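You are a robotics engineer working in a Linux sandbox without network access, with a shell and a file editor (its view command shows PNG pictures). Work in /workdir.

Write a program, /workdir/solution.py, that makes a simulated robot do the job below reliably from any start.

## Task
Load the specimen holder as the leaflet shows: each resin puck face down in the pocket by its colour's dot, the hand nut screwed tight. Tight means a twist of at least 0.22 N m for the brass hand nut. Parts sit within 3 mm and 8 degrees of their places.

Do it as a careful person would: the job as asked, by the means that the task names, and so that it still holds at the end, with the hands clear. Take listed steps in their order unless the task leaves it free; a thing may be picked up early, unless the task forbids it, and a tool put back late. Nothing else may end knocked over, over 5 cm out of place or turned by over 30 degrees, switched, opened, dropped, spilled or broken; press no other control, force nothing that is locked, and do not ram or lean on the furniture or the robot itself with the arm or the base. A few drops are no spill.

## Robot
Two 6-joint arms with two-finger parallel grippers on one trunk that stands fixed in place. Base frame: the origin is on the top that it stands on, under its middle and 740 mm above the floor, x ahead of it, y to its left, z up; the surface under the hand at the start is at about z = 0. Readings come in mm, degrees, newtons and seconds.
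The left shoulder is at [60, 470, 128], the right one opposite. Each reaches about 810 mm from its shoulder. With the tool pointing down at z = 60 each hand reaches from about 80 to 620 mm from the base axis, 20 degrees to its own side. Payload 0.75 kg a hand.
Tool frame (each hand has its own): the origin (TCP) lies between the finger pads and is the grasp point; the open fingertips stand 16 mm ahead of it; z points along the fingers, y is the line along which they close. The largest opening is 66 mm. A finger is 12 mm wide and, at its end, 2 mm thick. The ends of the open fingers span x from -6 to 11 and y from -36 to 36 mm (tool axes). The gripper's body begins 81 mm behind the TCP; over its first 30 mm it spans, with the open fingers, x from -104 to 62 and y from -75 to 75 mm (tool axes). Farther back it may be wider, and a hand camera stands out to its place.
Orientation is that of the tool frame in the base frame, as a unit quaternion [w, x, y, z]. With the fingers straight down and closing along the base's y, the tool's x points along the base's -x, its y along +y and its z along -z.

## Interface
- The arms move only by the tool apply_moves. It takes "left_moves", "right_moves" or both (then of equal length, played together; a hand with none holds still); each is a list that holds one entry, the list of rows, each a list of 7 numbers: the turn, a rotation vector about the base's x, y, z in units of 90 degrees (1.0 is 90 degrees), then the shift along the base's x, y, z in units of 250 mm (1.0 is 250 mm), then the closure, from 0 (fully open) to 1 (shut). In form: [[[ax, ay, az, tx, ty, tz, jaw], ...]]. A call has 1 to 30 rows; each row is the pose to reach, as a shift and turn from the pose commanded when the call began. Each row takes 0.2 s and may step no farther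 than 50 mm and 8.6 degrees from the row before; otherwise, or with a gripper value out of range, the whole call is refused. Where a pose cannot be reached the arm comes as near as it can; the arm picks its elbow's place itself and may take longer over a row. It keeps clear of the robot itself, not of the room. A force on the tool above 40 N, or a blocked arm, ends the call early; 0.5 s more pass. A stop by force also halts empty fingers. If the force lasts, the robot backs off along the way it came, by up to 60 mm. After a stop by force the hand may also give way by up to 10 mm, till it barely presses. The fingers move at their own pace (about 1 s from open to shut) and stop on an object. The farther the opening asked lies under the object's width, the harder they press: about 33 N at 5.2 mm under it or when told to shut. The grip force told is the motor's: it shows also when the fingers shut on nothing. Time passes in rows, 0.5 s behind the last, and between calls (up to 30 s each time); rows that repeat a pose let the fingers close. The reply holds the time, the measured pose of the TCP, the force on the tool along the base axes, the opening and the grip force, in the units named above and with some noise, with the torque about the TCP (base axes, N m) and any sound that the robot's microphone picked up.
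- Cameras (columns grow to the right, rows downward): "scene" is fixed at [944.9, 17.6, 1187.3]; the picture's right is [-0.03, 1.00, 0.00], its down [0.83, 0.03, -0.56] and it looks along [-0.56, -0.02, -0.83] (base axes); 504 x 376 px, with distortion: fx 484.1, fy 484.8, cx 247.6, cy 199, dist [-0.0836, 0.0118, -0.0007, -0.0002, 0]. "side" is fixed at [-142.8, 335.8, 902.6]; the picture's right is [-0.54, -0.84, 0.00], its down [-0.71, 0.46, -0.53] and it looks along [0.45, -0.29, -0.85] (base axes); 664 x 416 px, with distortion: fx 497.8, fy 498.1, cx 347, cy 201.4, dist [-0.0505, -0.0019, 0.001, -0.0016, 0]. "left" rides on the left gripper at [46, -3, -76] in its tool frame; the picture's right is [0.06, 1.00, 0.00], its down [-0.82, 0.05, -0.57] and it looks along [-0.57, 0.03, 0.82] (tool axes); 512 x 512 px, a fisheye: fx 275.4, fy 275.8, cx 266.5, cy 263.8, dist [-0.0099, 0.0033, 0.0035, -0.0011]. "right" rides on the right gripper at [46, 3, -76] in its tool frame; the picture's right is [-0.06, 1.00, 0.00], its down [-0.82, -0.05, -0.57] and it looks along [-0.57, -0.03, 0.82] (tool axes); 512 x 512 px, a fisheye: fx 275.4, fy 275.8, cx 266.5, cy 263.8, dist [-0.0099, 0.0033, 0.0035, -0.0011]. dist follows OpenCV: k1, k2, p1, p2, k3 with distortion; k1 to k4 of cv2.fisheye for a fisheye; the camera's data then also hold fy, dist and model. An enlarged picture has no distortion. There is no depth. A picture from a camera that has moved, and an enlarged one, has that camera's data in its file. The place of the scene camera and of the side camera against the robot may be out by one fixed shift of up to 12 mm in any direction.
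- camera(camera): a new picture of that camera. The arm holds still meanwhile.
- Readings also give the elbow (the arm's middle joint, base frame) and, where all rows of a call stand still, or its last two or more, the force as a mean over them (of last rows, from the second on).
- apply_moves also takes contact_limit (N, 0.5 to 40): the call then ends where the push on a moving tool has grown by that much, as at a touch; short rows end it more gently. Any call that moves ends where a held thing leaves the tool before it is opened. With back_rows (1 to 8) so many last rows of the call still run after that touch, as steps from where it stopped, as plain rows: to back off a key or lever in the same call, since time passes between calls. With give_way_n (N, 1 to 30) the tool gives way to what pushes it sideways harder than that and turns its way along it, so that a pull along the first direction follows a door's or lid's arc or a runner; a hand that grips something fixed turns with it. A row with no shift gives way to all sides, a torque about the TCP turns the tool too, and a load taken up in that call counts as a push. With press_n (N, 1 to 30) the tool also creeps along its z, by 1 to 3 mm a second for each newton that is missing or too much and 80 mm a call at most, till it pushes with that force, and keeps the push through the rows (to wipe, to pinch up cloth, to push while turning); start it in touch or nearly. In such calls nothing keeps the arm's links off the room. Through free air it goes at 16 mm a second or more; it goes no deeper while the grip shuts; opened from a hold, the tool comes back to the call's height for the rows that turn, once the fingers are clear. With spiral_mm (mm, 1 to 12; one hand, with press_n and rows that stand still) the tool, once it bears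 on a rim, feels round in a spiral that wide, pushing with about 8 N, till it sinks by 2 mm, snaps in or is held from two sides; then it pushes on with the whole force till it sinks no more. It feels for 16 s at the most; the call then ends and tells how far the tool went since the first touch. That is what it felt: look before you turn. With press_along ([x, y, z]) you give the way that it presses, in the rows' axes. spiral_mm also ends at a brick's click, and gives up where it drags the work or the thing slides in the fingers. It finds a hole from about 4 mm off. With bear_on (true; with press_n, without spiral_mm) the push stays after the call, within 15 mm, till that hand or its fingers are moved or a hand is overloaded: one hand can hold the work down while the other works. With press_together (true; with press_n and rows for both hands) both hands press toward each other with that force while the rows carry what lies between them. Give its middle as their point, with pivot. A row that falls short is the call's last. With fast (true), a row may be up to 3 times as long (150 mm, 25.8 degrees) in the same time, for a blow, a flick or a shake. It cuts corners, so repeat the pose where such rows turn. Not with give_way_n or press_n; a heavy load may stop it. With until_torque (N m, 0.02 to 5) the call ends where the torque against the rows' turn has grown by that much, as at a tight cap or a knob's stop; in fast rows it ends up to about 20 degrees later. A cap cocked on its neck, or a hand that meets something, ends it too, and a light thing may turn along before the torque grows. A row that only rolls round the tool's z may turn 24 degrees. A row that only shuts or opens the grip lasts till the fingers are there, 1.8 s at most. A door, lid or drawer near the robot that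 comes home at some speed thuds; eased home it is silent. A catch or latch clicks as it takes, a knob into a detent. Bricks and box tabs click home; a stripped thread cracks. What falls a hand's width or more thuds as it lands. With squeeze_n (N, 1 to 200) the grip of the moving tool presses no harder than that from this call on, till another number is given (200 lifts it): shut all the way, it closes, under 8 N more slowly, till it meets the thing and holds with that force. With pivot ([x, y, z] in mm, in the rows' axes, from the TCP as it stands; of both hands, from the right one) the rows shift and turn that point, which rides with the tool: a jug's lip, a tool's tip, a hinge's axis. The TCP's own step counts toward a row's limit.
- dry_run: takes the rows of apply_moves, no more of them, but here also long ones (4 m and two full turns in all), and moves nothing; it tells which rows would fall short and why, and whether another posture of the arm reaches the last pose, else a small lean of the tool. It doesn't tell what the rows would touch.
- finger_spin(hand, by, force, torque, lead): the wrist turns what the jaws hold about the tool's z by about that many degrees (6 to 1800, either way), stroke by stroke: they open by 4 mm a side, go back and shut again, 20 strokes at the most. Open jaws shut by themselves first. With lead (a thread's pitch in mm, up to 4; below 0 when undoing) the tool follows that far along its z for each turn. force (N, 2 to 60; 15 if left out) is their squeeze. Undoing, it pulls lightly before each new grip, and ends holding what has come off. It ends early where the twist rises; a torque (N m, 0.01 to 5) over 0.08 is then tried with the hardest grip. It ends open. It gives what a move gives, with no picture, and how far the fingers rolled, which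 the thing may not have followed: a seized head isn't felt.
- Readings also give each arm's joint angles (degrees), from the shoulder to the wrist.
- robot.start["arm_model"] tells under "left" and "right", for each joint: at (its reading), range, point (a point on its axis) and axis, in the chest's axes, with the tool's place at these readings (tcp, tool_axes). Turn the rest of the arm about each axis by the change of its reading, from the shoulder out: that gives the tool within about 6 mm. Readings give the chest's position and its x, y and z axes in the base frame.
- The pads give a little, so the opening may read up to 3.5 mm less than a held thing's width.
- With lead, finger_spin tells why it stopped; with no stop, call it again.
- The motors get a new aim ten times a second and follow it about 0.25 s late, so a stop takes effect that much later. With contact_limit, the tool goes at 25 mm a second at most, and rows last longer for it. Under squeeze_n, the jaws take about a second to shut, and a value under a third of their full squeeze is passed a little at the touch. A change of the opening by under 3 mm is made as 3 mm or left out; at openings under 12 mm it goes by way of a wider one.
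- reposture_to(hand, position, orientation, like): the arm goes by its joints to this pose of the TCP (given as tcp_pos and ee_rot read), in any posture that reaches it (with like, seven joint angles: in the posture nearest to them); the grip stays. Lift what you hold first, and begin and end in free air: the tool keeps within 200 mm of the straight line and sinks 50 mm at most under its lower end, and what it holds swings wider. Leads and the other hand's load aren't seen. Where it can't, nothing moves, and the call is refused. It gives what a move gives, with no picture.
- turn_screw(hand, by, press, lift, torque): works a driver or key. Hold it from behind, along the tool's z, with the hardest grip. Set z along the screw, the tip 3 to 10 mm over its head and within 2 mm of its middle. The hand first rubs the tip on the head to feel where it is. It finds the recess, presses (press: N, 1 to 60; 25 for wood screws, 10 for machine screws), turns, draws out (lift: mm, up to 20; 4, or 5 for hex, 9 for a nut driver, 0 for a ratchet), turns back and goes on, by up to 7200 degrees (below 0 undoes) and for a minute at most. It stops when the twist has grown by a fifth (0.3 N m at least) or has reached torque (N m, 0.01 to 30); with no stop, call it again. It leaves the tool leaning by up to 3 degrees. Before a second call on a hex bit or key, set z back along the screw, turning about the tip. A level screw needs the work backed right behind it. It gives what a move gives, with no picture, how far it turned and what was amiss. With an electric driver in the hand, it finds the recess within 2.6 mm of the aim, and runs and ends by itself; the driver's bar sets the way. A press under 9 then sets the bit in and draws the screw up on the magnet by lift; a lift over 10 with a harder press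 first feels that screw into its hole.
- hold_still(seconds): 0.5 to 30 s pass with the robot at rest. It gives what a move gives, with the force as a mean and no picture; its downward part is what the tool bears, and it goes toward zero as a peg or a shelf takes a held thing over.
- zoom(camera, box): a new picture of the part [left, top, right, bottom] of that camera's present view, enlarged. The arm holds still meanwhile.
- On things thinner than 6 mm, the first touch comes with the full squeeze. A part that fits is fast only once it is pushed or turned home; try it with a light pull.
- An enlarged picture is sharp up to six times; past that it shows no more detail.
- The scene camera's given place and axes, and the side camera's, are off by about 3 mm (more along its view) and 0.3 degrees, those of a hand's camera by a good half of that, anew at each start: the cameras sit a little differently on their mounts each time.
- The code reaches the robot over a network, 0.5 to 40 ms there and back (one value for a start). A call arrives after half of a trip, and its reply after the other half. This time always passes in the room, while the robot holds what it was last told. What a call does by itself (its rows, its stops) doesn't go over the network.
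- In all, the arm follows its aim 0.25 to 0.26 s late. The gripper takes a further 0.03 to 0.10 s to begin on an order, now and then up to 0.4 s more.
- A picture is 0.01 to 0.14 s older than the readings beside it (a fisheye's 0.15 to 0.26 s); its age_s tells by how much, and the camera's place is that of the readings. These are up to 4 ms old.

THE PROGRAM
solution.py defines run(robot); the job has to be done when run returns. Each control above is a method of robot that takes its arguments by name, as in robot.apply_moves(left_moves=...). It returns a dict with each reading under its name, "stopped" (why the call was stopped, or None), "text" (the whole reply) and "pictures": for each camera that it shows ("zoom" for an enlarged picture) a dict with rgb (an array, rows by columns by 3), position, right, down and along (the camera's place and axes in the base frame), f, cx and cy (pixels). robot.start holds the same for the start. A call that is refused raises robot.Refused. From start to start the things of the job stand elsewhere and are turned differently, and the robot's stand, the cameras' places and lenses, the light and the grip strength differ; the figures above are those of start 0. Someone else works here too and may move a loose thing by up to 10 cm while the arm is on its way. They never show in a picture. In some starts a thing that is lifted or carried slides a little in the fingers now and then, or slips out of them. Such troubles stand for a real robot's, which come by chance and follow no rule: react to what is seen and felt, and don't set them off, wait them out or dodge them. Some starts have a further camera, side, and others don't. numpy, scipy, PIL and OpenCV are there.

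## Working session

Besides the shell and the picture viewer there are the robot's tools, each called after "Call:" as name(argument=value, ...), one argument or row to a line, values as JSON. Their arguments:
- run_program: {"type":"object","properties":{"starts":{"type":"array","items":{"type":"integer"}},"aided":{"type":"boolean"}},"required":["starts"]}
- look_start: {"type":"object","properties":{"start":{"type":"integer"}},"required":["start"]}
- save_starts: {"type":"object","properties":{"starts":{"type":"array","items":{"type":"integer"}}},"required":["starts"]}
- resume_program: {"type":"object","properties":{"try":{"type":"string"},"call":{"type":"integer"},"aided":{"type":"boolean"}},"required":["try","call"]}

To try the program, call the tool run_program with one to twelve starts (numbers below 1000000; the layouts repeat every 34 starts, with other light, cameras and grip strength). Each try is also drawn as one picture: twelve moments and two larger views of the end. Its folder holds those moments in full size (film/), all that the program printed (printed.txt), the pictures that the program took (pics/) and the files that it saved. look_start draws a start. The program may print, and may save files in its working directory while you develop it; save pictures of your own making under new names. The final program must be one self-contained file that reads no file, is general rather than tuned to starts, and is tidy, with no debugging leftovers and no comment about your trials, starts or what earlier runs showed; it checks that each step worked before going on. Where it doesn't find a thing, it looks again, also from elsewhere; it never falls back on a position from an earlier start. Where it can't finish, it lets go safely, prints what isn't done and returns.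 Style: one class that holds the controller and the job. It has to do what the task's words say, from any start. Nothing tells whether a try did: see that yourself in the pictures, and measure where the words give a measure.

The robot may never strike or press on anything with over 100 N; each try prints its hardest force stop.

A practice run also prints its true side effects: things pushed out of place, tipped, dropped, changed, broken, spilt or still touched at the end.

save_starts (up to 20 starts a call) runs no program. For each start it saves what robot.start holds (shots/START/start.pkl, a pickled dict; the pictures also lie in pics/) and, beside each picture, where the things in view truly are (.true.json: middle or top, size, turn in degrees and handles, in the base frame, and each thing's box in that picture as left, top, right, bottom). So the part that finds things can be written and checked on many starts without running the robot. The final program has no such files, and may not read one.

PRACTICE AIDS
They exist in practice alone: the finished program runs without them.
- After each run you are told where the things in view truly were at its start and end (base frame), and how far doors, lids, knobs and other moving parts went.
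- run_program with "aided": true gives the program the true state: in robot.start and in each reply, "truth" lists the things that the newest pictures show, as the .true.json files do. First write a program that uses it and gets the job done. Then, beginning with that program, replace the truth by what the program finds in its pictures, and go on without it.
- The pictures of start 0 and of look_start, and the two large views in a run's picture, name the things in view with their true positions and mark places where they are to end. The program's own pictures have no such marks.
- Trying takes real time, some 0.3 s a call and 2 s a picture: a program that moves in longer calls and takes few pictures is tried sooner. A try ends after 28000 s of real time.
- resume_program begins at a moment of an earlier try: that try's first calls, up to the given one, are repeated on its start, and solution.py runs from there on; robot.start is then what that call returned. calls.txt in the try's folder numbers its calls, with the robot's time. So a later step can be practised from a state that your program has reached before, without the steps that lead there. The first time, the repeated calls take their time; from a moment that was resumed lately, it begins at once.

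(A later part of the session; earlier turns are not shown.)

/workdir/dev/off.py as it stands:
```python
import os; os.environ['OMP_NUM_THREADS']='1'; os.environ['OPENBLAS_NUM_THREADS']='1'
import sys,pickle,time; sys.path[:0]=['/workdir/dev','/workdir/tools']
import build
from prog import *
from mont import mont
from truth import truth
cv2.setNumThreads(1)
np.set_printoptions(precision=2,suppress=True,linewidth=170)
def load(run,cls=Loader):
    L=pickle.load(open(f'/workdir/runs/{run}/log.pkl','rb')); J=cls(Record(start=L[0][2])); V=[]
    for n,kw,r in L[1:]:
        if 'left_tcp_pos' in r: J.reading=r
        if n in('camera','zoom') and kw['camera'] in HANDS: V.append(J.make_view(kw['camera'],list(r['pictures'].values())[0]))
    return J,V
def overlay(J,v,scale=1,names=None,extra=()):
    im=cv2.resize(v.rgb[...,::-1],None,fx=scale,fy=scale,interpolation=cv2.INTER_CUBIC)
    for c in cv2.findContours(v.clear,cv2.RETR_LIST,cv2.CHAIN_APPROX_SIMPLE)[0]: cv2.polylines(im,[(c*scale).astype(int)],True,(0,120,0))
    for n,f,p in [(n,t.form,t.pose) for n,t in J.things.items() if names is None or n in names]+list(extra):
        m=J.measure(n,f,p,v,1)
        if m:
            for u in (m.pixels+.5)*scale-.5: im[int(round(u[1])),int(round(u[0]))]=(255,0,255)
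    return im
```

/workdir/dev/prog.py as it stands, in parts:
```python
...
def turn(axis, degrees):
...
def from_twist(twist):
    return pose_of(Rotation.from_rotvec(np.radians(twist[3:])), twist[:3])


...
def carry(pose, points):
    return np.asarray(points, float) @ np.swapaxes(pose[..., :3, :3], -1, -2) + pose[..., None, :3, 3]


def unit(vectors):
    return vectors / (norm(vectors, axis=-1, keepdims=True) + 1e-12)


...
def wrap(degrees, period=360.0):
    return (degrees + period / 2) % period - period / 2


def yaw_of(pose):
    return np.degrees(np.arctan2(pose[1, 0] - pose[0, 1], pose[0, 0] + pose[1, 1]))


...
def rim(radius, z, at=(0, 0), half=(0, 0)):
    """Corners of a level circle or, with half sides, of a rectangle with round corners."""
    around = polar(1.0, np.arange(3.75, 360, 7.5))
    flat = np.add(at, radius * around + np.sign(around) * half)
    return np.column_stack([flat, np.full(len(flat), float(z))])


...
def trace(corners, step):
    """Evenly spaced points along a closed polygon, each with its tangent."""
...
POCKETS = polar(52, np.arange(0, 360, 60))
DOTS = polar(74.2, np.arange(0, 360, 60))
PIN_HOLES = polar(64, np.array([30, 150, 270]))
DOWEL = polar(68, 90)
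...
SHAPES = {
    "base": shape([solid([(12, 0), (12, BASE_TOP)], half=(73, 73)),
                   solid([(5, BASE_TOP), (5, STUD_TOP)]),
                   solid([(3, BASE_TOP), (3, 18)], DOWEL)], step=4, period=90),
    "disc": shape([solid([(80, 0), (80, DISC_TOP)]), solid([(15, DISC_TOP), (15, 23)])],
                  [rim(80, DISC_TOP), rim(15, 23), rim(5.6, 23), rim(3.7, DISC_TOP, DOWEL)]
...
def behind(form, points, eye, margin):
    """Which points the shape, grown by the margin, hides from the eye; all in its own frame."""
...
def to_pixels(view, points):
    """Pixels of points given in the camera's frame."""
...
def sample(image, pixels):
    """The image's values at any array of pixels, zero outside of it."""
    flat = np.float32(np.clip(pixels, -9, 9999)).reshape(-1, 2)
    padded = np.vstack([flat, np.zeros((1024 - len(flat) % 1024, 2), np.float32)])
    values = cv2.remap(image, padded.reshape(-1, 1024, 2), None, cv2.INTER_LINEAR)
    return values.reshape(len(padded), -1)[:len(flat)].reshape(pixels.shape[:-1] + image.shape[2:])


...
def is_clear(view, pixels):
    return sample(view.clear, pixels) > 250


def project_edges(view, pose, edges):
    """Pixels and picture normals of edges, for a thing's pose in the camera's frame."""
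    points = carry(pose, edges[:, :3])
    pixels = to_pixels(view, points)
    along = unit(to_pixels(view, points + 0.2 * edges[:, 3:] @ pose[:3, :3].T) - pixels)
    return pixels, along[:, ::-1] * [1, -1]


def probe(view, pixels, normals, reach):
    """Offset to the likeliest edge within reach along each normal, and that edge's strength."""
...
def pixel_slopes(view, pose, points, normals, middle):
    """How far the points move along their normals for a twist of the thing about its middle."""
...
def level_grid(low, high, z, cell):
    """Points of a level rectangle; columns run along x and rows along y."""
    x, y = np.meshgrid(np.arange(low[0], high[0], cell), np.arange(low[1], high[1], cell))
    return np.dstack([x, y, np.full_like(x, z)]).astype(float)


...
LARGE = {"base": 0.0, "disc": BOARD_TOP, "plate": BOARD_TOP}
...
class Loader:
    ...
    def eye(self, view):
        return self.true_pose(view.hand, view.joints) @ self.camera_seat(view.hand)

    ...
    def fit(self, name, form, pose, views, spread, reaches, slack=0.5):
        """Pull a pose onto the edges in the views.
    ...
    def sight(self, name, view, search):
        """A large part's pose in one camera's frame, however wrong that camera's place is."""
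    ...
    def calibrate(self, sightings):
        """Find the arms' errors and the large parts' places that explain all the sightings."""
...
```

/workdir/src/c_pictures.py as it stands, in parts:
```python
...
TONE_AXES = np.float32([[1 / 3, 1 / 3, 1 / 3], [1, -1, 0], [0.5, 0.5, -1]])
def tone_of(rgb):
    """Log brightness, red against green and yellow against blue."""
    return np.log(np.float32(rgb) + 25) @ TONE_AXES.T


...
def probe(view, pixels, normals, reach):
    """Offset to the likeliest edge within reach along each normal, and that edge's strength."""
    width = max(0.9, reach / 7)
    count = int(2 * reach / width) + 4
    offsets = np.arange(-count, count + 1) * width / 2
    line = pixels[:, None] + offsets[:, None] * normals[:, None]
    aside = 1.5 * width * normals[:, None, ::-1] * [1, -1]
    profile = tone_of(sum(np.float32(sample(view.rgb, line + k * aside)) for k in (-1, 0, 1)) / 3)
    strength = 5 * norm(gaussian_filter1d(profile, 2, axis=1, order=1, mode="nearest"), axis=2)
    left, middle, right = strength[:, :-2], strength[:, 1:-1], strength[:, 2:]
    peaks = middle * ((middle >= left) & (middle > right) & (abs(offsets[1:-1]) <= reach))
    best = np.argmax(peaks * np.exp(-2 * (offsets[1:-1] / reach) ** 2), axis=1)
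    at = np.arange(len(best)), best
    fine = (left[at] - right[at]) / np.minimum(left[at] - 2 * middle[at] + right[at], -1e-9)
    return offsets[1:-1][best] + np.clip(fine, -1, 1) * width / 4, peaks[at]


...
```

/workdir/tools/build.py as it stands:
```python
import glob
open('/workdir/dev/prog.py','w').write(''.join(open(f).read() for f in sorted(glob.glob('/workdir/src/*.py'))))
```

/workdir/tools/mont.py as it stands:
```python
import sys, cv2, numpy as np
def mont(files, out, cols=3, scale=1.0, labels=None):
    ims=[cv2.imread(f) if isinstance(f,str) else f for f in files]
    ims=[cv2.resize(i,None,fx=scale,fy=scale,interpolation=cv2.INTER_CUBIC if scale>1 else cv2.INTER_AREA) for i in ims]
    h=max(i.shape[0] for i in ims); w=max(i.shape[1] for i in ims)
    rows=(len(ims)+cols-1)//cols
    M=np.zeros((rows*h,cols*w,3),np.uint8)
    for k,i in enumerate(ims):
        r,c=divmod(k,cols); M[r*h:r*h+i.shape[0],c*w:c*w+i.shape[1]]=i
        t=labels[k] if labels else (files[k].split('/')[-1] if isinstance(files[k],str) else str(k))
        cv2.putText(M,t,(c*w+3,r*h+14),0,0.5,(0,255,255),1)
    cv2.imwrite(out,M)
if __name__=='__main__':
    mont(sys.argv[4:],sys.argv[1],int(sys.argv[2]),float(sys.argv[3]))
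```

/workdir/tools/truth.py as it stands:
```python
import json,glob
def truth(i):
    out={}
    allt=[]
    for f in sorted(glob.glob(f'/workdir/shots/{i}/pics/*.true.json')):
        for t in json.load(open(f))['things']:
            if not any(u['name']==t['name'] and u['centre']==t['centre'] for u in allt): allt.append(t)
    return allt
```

View /workdir/v/a.png

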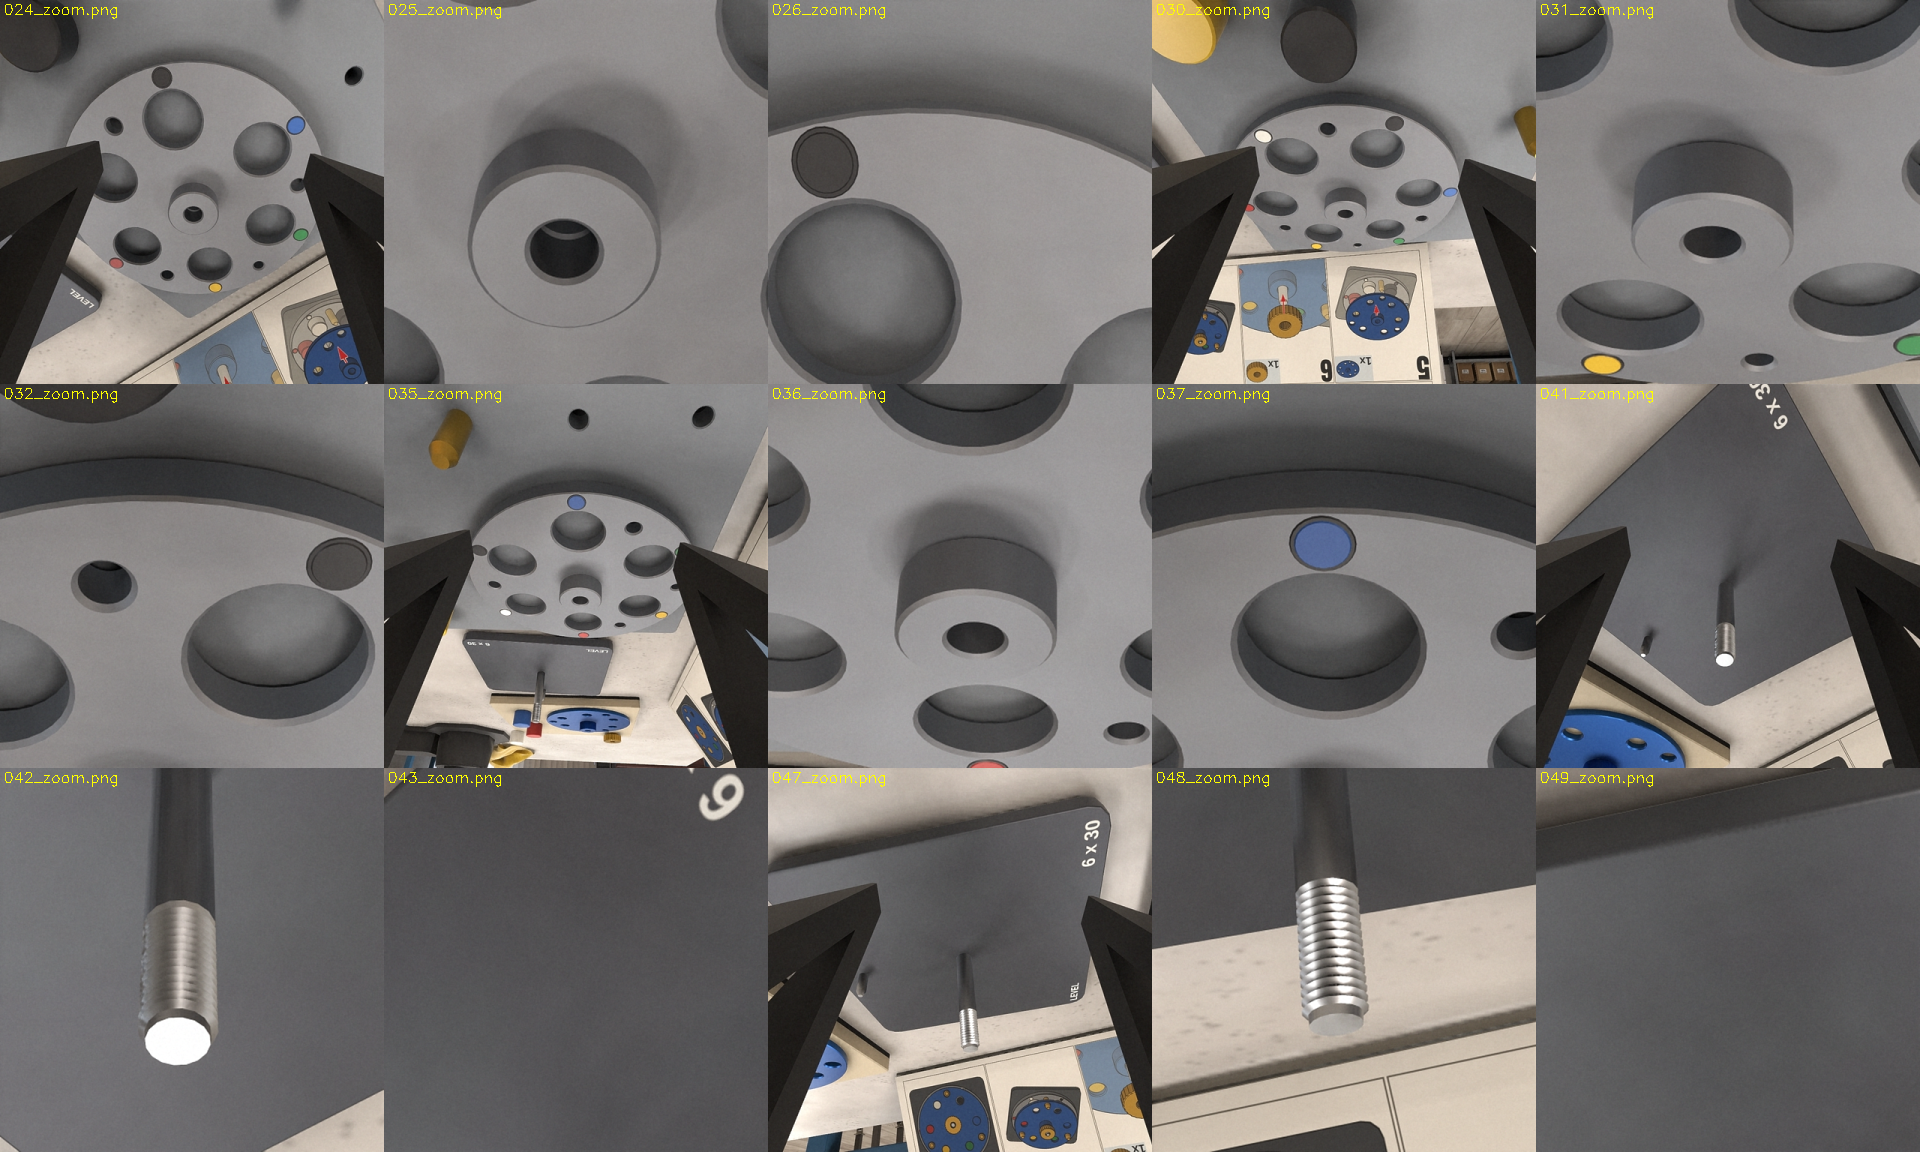

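View /workdir/v/b.png

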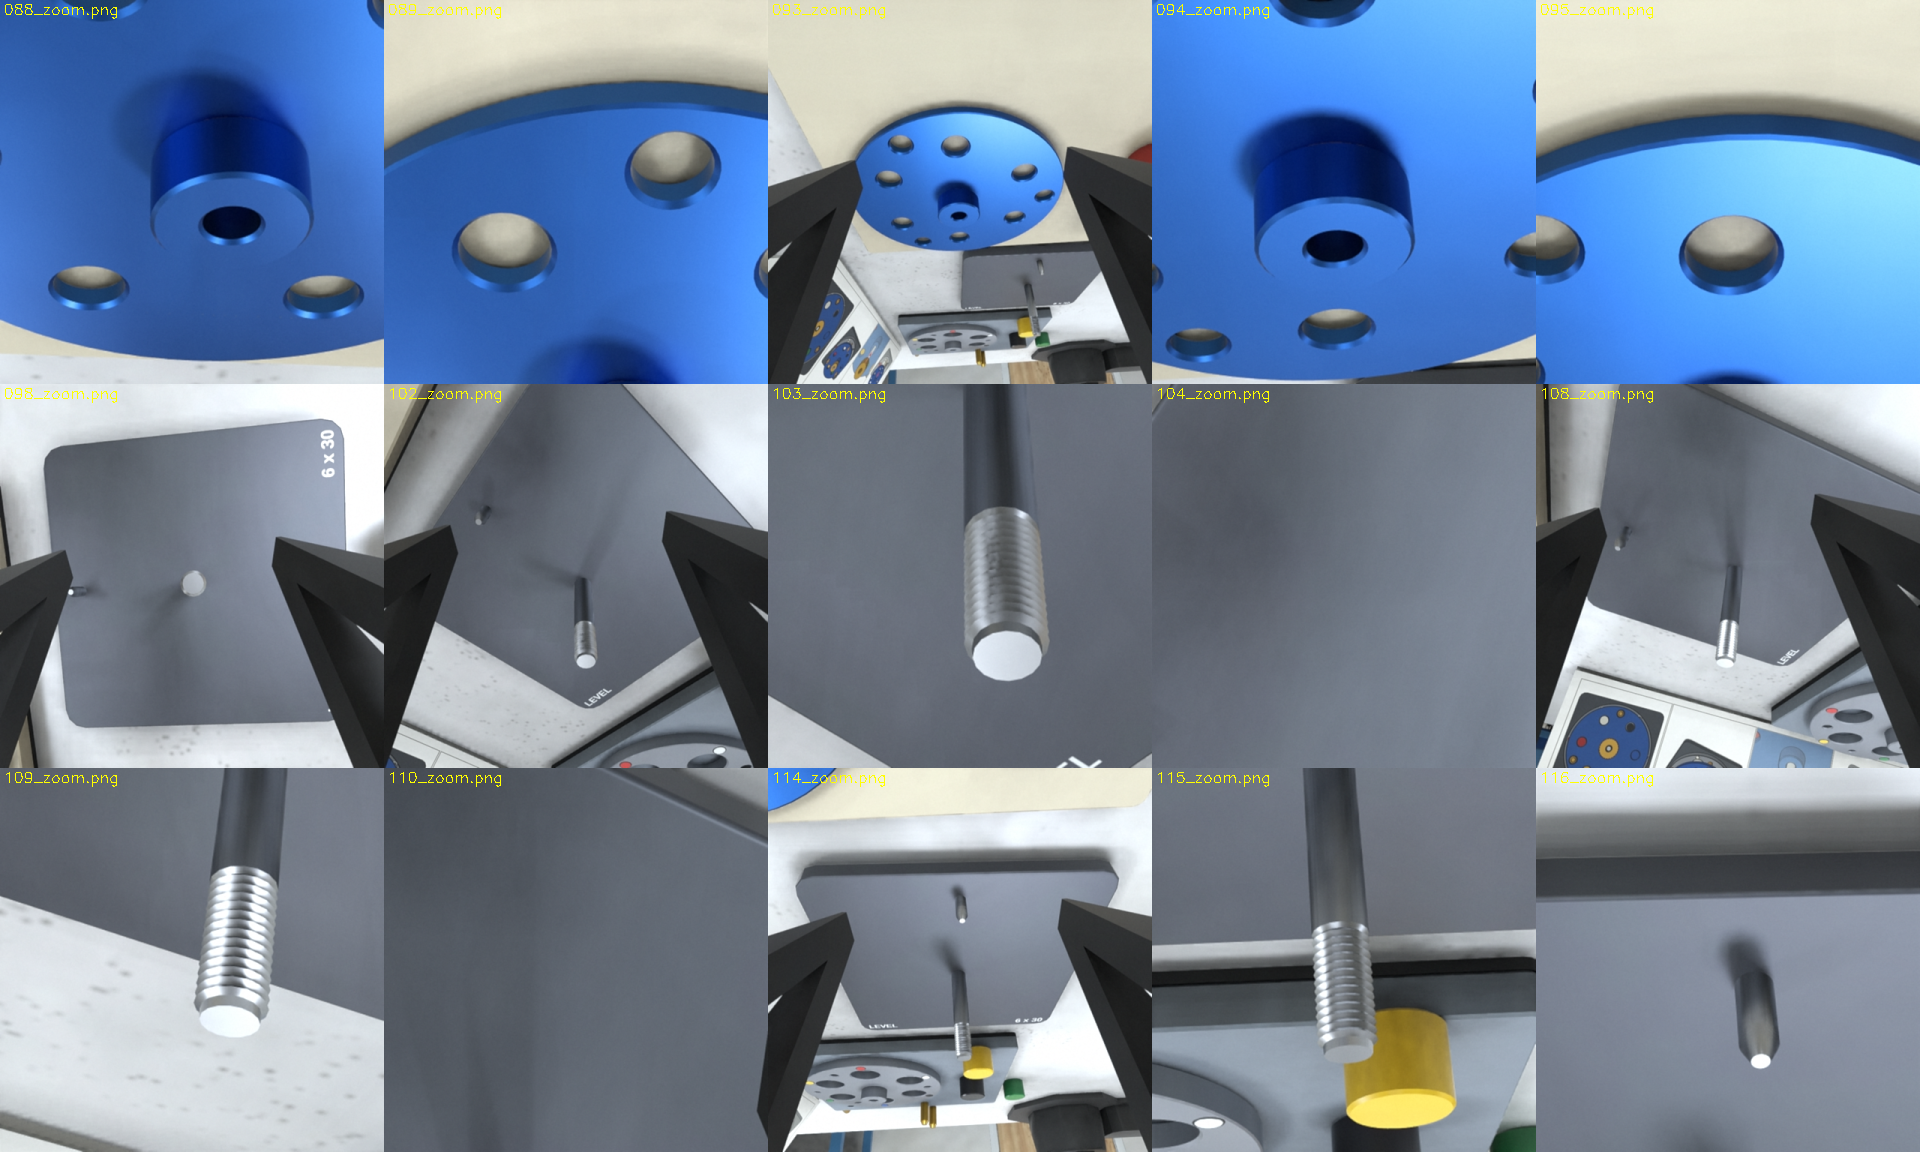

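```bash
cd /workdir/dev && cat > dims.py <<'E'
from off import *
import prog
Z=[(0,0)]
M={'disc':dict(out=[Z,79.8,9.5,'all'],foot=[Z,80,0.3,'near'],hub=[Z,14.7,22.6,'all'],hubfoot=[Z,15,10,'near'],bore=[Z,5.5,22.5,'all'],pock=[POCKETS,15.6,9.5,'all'],pockb=[POCKETS,15.5,0.3,'thru'],dot=[DOTS,4.7,10.1,'all'],pin=[PIN_HOLES,4.4,9.5,'all'],dow=[[DOWEL],3.5,9.5,'all']),
 'plate':dict(out=[Z,76,5,'far'],foot=[Z,76,0.3,'near'],hub=[Z,14.7,19.6,'all'],hubfoot=[Z,15,6,'near'],bore=[Z,5.5,19.5,'all'],pock=[POCKETS,8,5,'all'],pockb=[POCKETS,8,0.3,'thru'],pin=[PIN_HOLES,7,5,'all'],pinb=[PIN_HOLES,7,0.3,'thru']),
 'base':dict(out=[Z,12,10,'far'],foot=[Z,12,0,'near'],top=[Z,4,75,'all'],dtop=[[DOWEL],1.3,28,'all'])}
def pts(kind,eye):
    out=[]
    for k,(n,(ats,r,z,vis)) in enumerate(M[kind].items()):
        for at in ats:
            half=(73,73) if kind=='base' and n in('out','foot') else (0,0)
            E=trace(rim(r,z,at,half),1.5 if r<20 and half[0]==0 else 3); nr=np.c_[E[:,4],-E[:,3],0*E[:,0]]; d=unit(eye-E[:,:3]); f=(d*nr).sum(1)
            if vis=='near': m=f>.15
            elif vis=='far': m=f<0.0
            elif vis=='thru':
                top=M[kind][n[:-1]]; m=norm((E[:,:3]+d*((top[2]-z)/d[:,2:3]))[:,:2]-at,axis=1)<top[1]-1
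            else: m=np.ones(len(E),bool)
            if kind!='base' and n not in('hub','bore','hubfoot'): m&=~behind(Record(solids=SHAPES[kind].solids[1:]),E[:,:3],eye,0.8)
            if kind=='base' and n in('out','foot'): m&=~behind(Record(solids=SHAPES[kind].solids[1:]),E[:,:3],eye,2)
            out.append(np.c_[E,nr,np.full(len(E),k),np.tile(unit(np.r_[at,0.]),(len(E),1))][m])
    return np.vstack(out)
D=[]
for run in ('009_start7','009_start8','009_start33'):
    J,V=load(run); S=[]; F=[v for v in V if v.fisheye is not None]
    for v in F:
        new=[s for n in LARGE for s in [J.sight(n,v,True)] if s]; S+=new
        if new: J.calibrate(S)
    T={t['name']:t for t in truth(int(run.split('start')[1])%34)}
    for n,k in (('base','levelling plate'),('disc','silver pocket disc'),('plate','blue pressure plate')):
        p=J.things[n].pose; a=T[k]['yaw']-yaw_of(p); p=p@turn('z',a-wrap(a,SHAPES[n].period))
        for v in V:
            if v.focal[0]>700: continue
            if norm(J.eye(v)[:3,3]-p[:3,3])>(300 if n!='base' else 330): continue
            f=J.fit(n,SHAPES[n],p,[v],[5,5,5,1,1,1],(4,3,2,1.5,1,1),.01)
            if f.share>.6 and f.quality>.55: D.append([n,v,inv(J.eye(v))@f.pose])
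pickle.dump(D,open('/workdir/v/dims.pkl','wb'))
for kind in M:
    DD=[d for d in D if d[0]==kind]; K=len(M[kind]); print(kind,len(DD))
    for reach in (2,1.5,1.2,1,1,.8,.8):
        H=np.zeros((3*K,3*K)); b=np.zeros(3*K); keep=[]
        for d in DD:
            _,v,T=d; eye=inv(T)[:3,3]; E=pts(kind,eye); px,nn=project_edges(v,T,E[:,:6]); m=is_clear(v,px); E,px,nn=E[m],px[m],nn[m]
            sc=v.focal[0]/norm(eye); o,s=probe(v,px,nn,max(2,reach*sc)); A=pixel_slopes(v,T,E[:,:3],nn,np.zeros(3)); B=np.zeros((len(E),3*K)); k=E[:,9].astype(int); i=np.arange(len(E))
            B[i,3*k]=(A[:,:3]*E[:,6:9]).sum(1); B[i,3*k+1]=A[:,2]; B[i,3*k+2]=(A[:,:3]*E[:,10:13]).sum(1)
            w=s**2/(s**2+.05**2)/(1+(o/max(1,reach*sc/2))**2)**2
            Hi=inv((A.T*w)@A+np.eye(6)*1e-3); AB=(A.T*w)@B; Ao=(A.T*w)@o
            H+=(B.T*w)@B-AB.T@Hi@AB; b+=(B.T*w)@o-AB.T@Hi@Ao; keep.append((Hi,AB,Ao))
        P=np.ones(3*K); names=list(M[kind]); P[3*1]=1e7; P[3*1+1]=1e7; P[2::3]=1e7
        x=np.linalg.solve(H+np.diag(P),b)
        for d,(Hi,AB,Ao) in zip(DD,keep): d[2]=d[2]@from_twist(Hi@(Ao-AB@x))
        for k,n in enumerate(names): M[kind][n][1]+=x[3*k]; M[kind][n][2]+=x[3*k+1]
    P[2::3]=1; x=np.linalg.solve(H+np.diag(P),b)
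    for k,(n,m) in enumerate(M[kind].items()): print('  ',n,'r %.2f z %.2f dR %.2f'%(m[1],m[2],x[3*k+2]))
    ims=[]
    for _,v,T in [d for d in DD if d[1].fisheye is None][:4]:
        im=cv2.resize(v.rgb[...,::-1],None,fx=2,fy=2,interpolation=cv2.INTER_CUBIC); px,_=project_edges(v,T,pts(kind,inv(T)[:3,3])[:,:6])
        for u in (px[is_clear(v,px)]+.5)*2-.5: im[int(round(u[1])),int(round(u[0]))]=(0,0,255)
        ims.append(im[100:800,100:900])
    mont(ims,f'/workdir/v/{kind}.png',2,1)
E
python3 dims.py
```

```text
disc 35
   out r 79.87 z 9.91 dR 0.00
   foot r 80.00 z 0.30 dR 0.00
   hub r 14.25 z 21.90 dR 0.00
   hubfoot r 14.75 z 10.82 dR 0.00
   bore r 4.95 z 22.71 dR 0.00
   pock r 15.63 z 9.22 dR -0.07
   pockb r 15.67 z 0.58 dR -0.06
   dot r 4.61 z 10.32 dR -0.17
   pin r 4.05 z 9.49 dR -0.06
   dow r 3.05 z 9.57 dR -0.05
plate 37
   out r 75.99 z 4.27 dR 0.00
   foot r 76.00 z 0.30 dR 0.00
   hub r 14.17 z 17.98 dR 0.00
   hubfoot r 14.57 z 5.73 dR 0.00
   bore r 4.75 z 18.64 dR 0.00
   pock r 7.98 z 4.10 dR 0.19
   pockb r 8.56 z 0.00 dR 0.26
   pin r 6.52 z 4.15 dR 0.24
   pinb r 7.13 z 0.04 dR 0.35
base 48
   out r 12.46 z 11.20 dR 0.00
   foot r 12.00 z -0.00 dR 0.00
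   top r 4.08 z 75.36 dR 0.00
   dtop r 1.37 z 28.31 dR 0.24
```

View /workdir/v/plate.png

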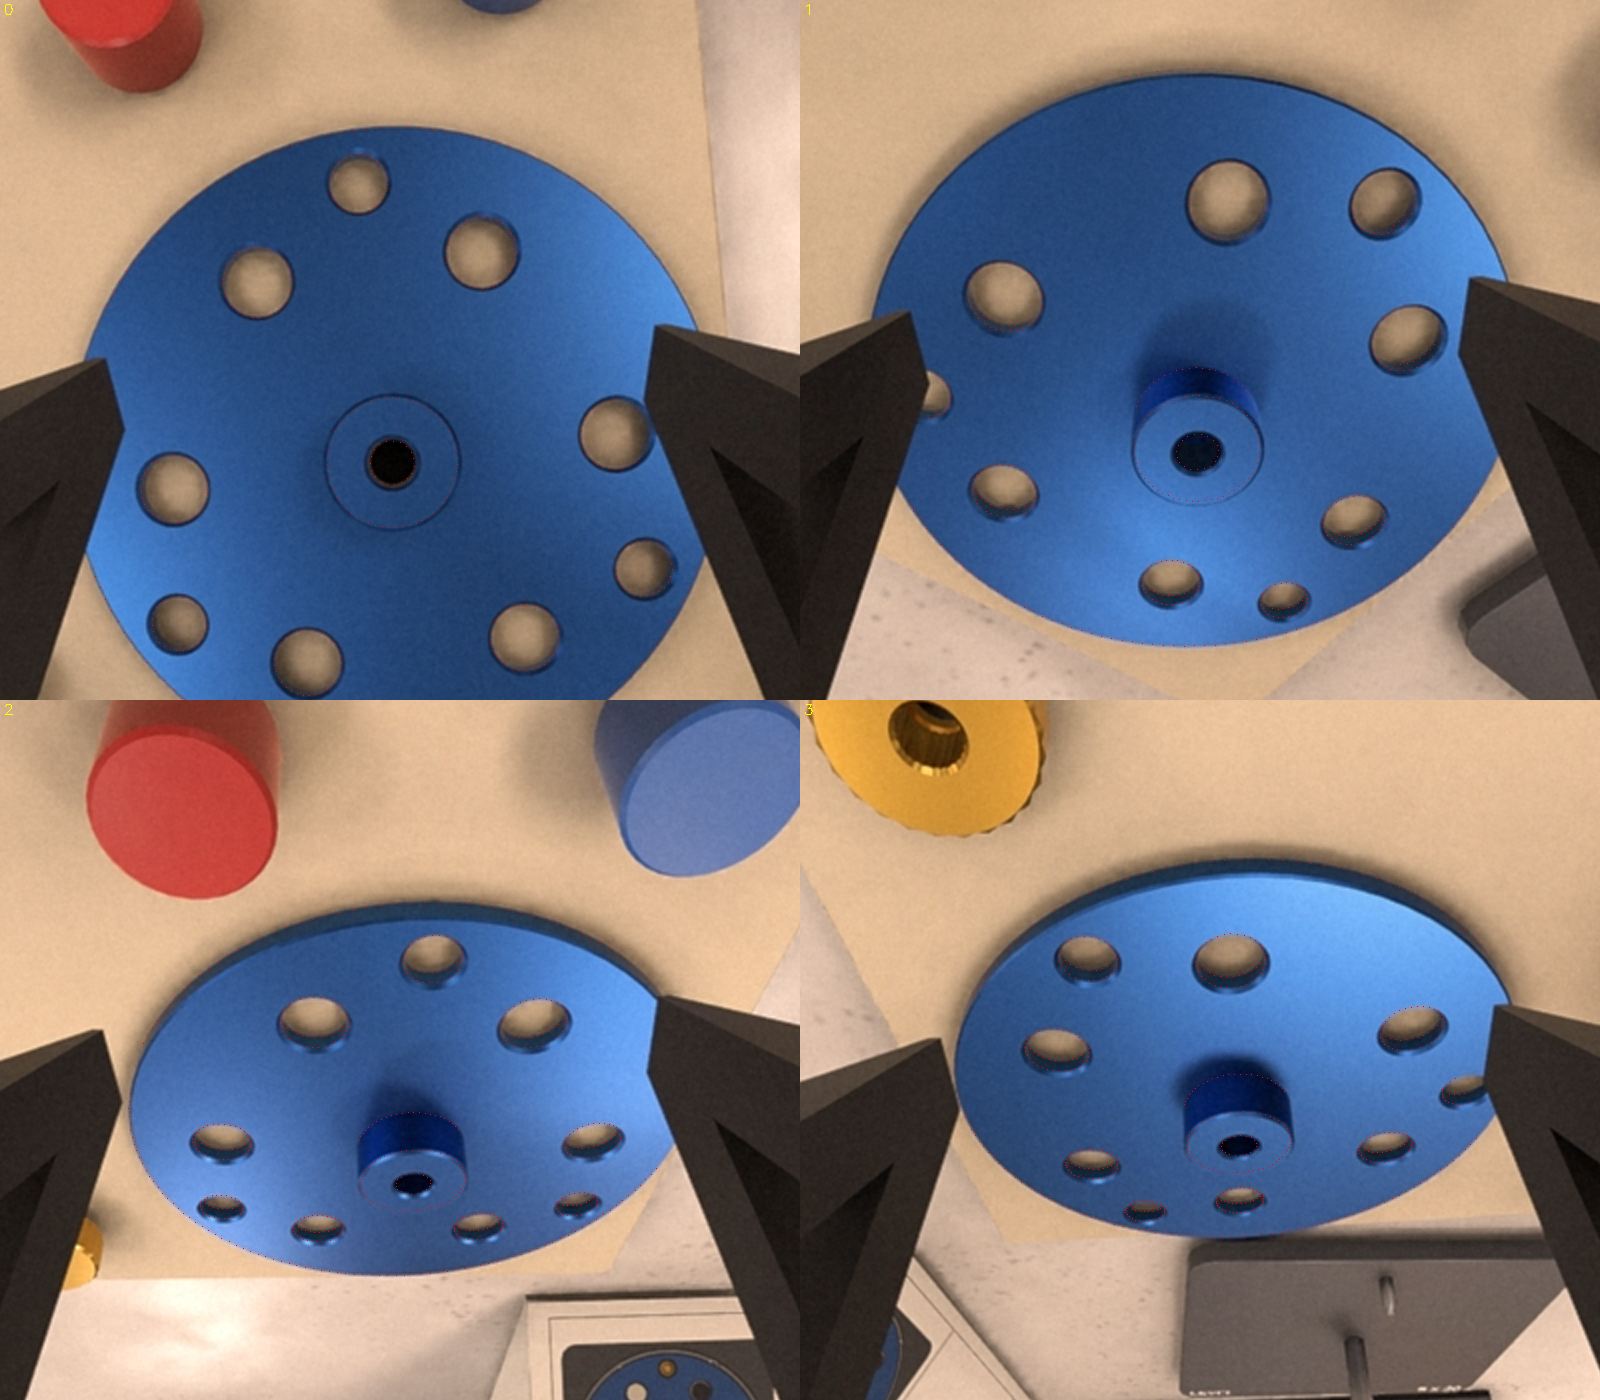

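```bash
cd /workdir/dev && python3 - <<'E'
from off import *
D=pickle.load(open('/workdir/v/dims.pkl','rb'))
ims=[]
for n,v,T in [d for d in D if d[0]=='base' and d[1].fisheye is None][:4]:
    g=level_grid((-95,-95),(95,95),11.5,.4); ims.append(sample(v.rgb,to_pixels(v,carry(T,g)))[::-1,:,::-1].copy())
mont(ims,'/workdir/v/a.png',4,1)
for t in truth(7): print(t['name'],t['size'],t['foot_top_z'])
E
```

```text
levelling plate [170.0, 170.0, 75.0] [0.0, 75.0]
silver pocket disc [160.0, 160.0, 23.0] [18.0, 41.0]
brass drive pin [12.0, 12.0, 40.0] [0.0, 40.0]
brass drive pin [12.0, 12.0, 40.0] [-1.0, 13.0]
brass drive pin [12.0, 12.0, 40.0] [9.0, 49.0]
red resin puck [30.0, 30.0, 24.0] [18.0, 42.0]
yellow resin puck [30.0, 30.0, 24.0] [18.0, 42.0]
green resin puck [30.0, 30.0, 24.0] [-2.0, 38.0]
blue resin puck [30.0, 30.0, 24.0] [18.0, 42.0]
black resin puck [30.0, 30.0, 24.0] [18.0, 42.0]
white resin puck [30.0, 30.0, 24.0] [18.0, 42.0]
blue pressure plate [152.0, 152.0, 20.0] [18.0, 38.0]
brass hand nut [36.0, 36.0, 16.0] [18.0, 34.0]
grey specimen holder board [220.0, 250.0, 18.0] [0.0, 18.0]
beige specimen holder board [220.0, 250.0, 18.0] [0.0, 18.0]
specimen holder leaflet [420.0, 193.0, 265.0] [0.0, 265.0]
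```

View /workdir/v/a.png

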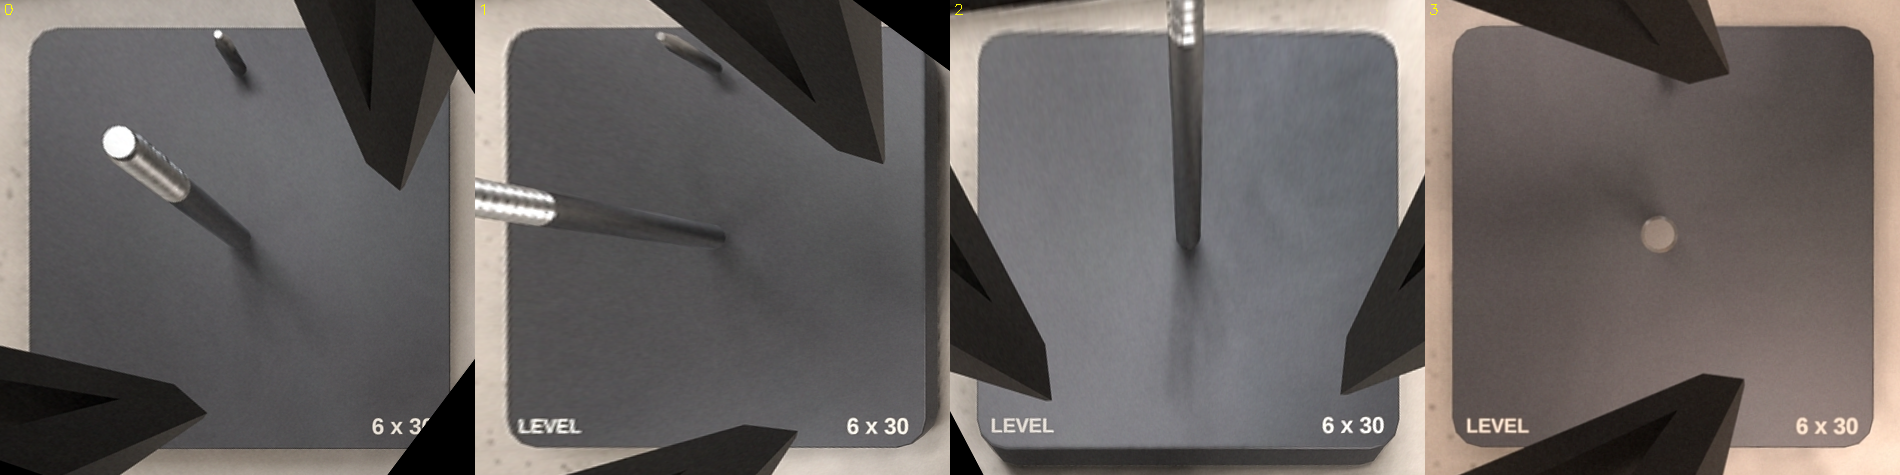

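```bash
cd /workdir && python3 - <<'E'
p='src/c_pictures.py'; s=open(p).read()
s=s.replace('''    profile = tone_of(sum(np.float32(sample(view.rgb, line + k * aside)) for k in (-1, 0, 1)) / 3)
''','''    profile = sum(np.float32(sample(view.rgb, line + k * aside)) for k in (-1, 0, 1)) / 3 + 25
    profile = profile / profile.mean(1, keepdims=True) @ TONE_AXES.T
''')
open(p,'w').write(s)
E
cd dev && python3 dims.py
```

```text
disc 38
   out r 79.83 z 10.16 dR 0.00
   foot r 80.00 z 0.30 dR 0.00
   hub r 14.20 z 22.19 dR 0.00
   hubfoot r 14.86 z 11.07 dR 0.00
   bore r 5.27 z 22.96 dR 0.00
   pock r 15.77 z 9.47 dR -0.09
   pockb r 15.60 z 0.64 dR -0.08
   dot r 4.67 z 10.50 dR -0.20
   pin r 4.27 z 9.71 dR -0.07
   dow r 3.36 z 9.77 dR -0.10
plate 37
   out r 76.14 z 4.82 dR 0.00
   foot r 76.00 z 0.30 dR 0.00
   hub r 14.09 z 18.90 dR 0.00
   hubfoot r 14.69 z 6.04 dR 0.00
   bore r 5.38 z 19.09 dR 0.00
   pock r 7.92 z 4.55 dR 0.11
   pockb r 8.43 z 0.12 dR 0.13
   pin r 6.52 z 4.62 dR 0.15
   pinb r 7.08 z 0.14 dR 0.21
base 48
   out r 12.43 z 11.27 dR 0.00
   foot r 12.00 z -0.00 dR 0.00
   top r 4.02 z 75.33 dR 0.00
   dtop r 1.31 z 28.31 dR 0.23
```

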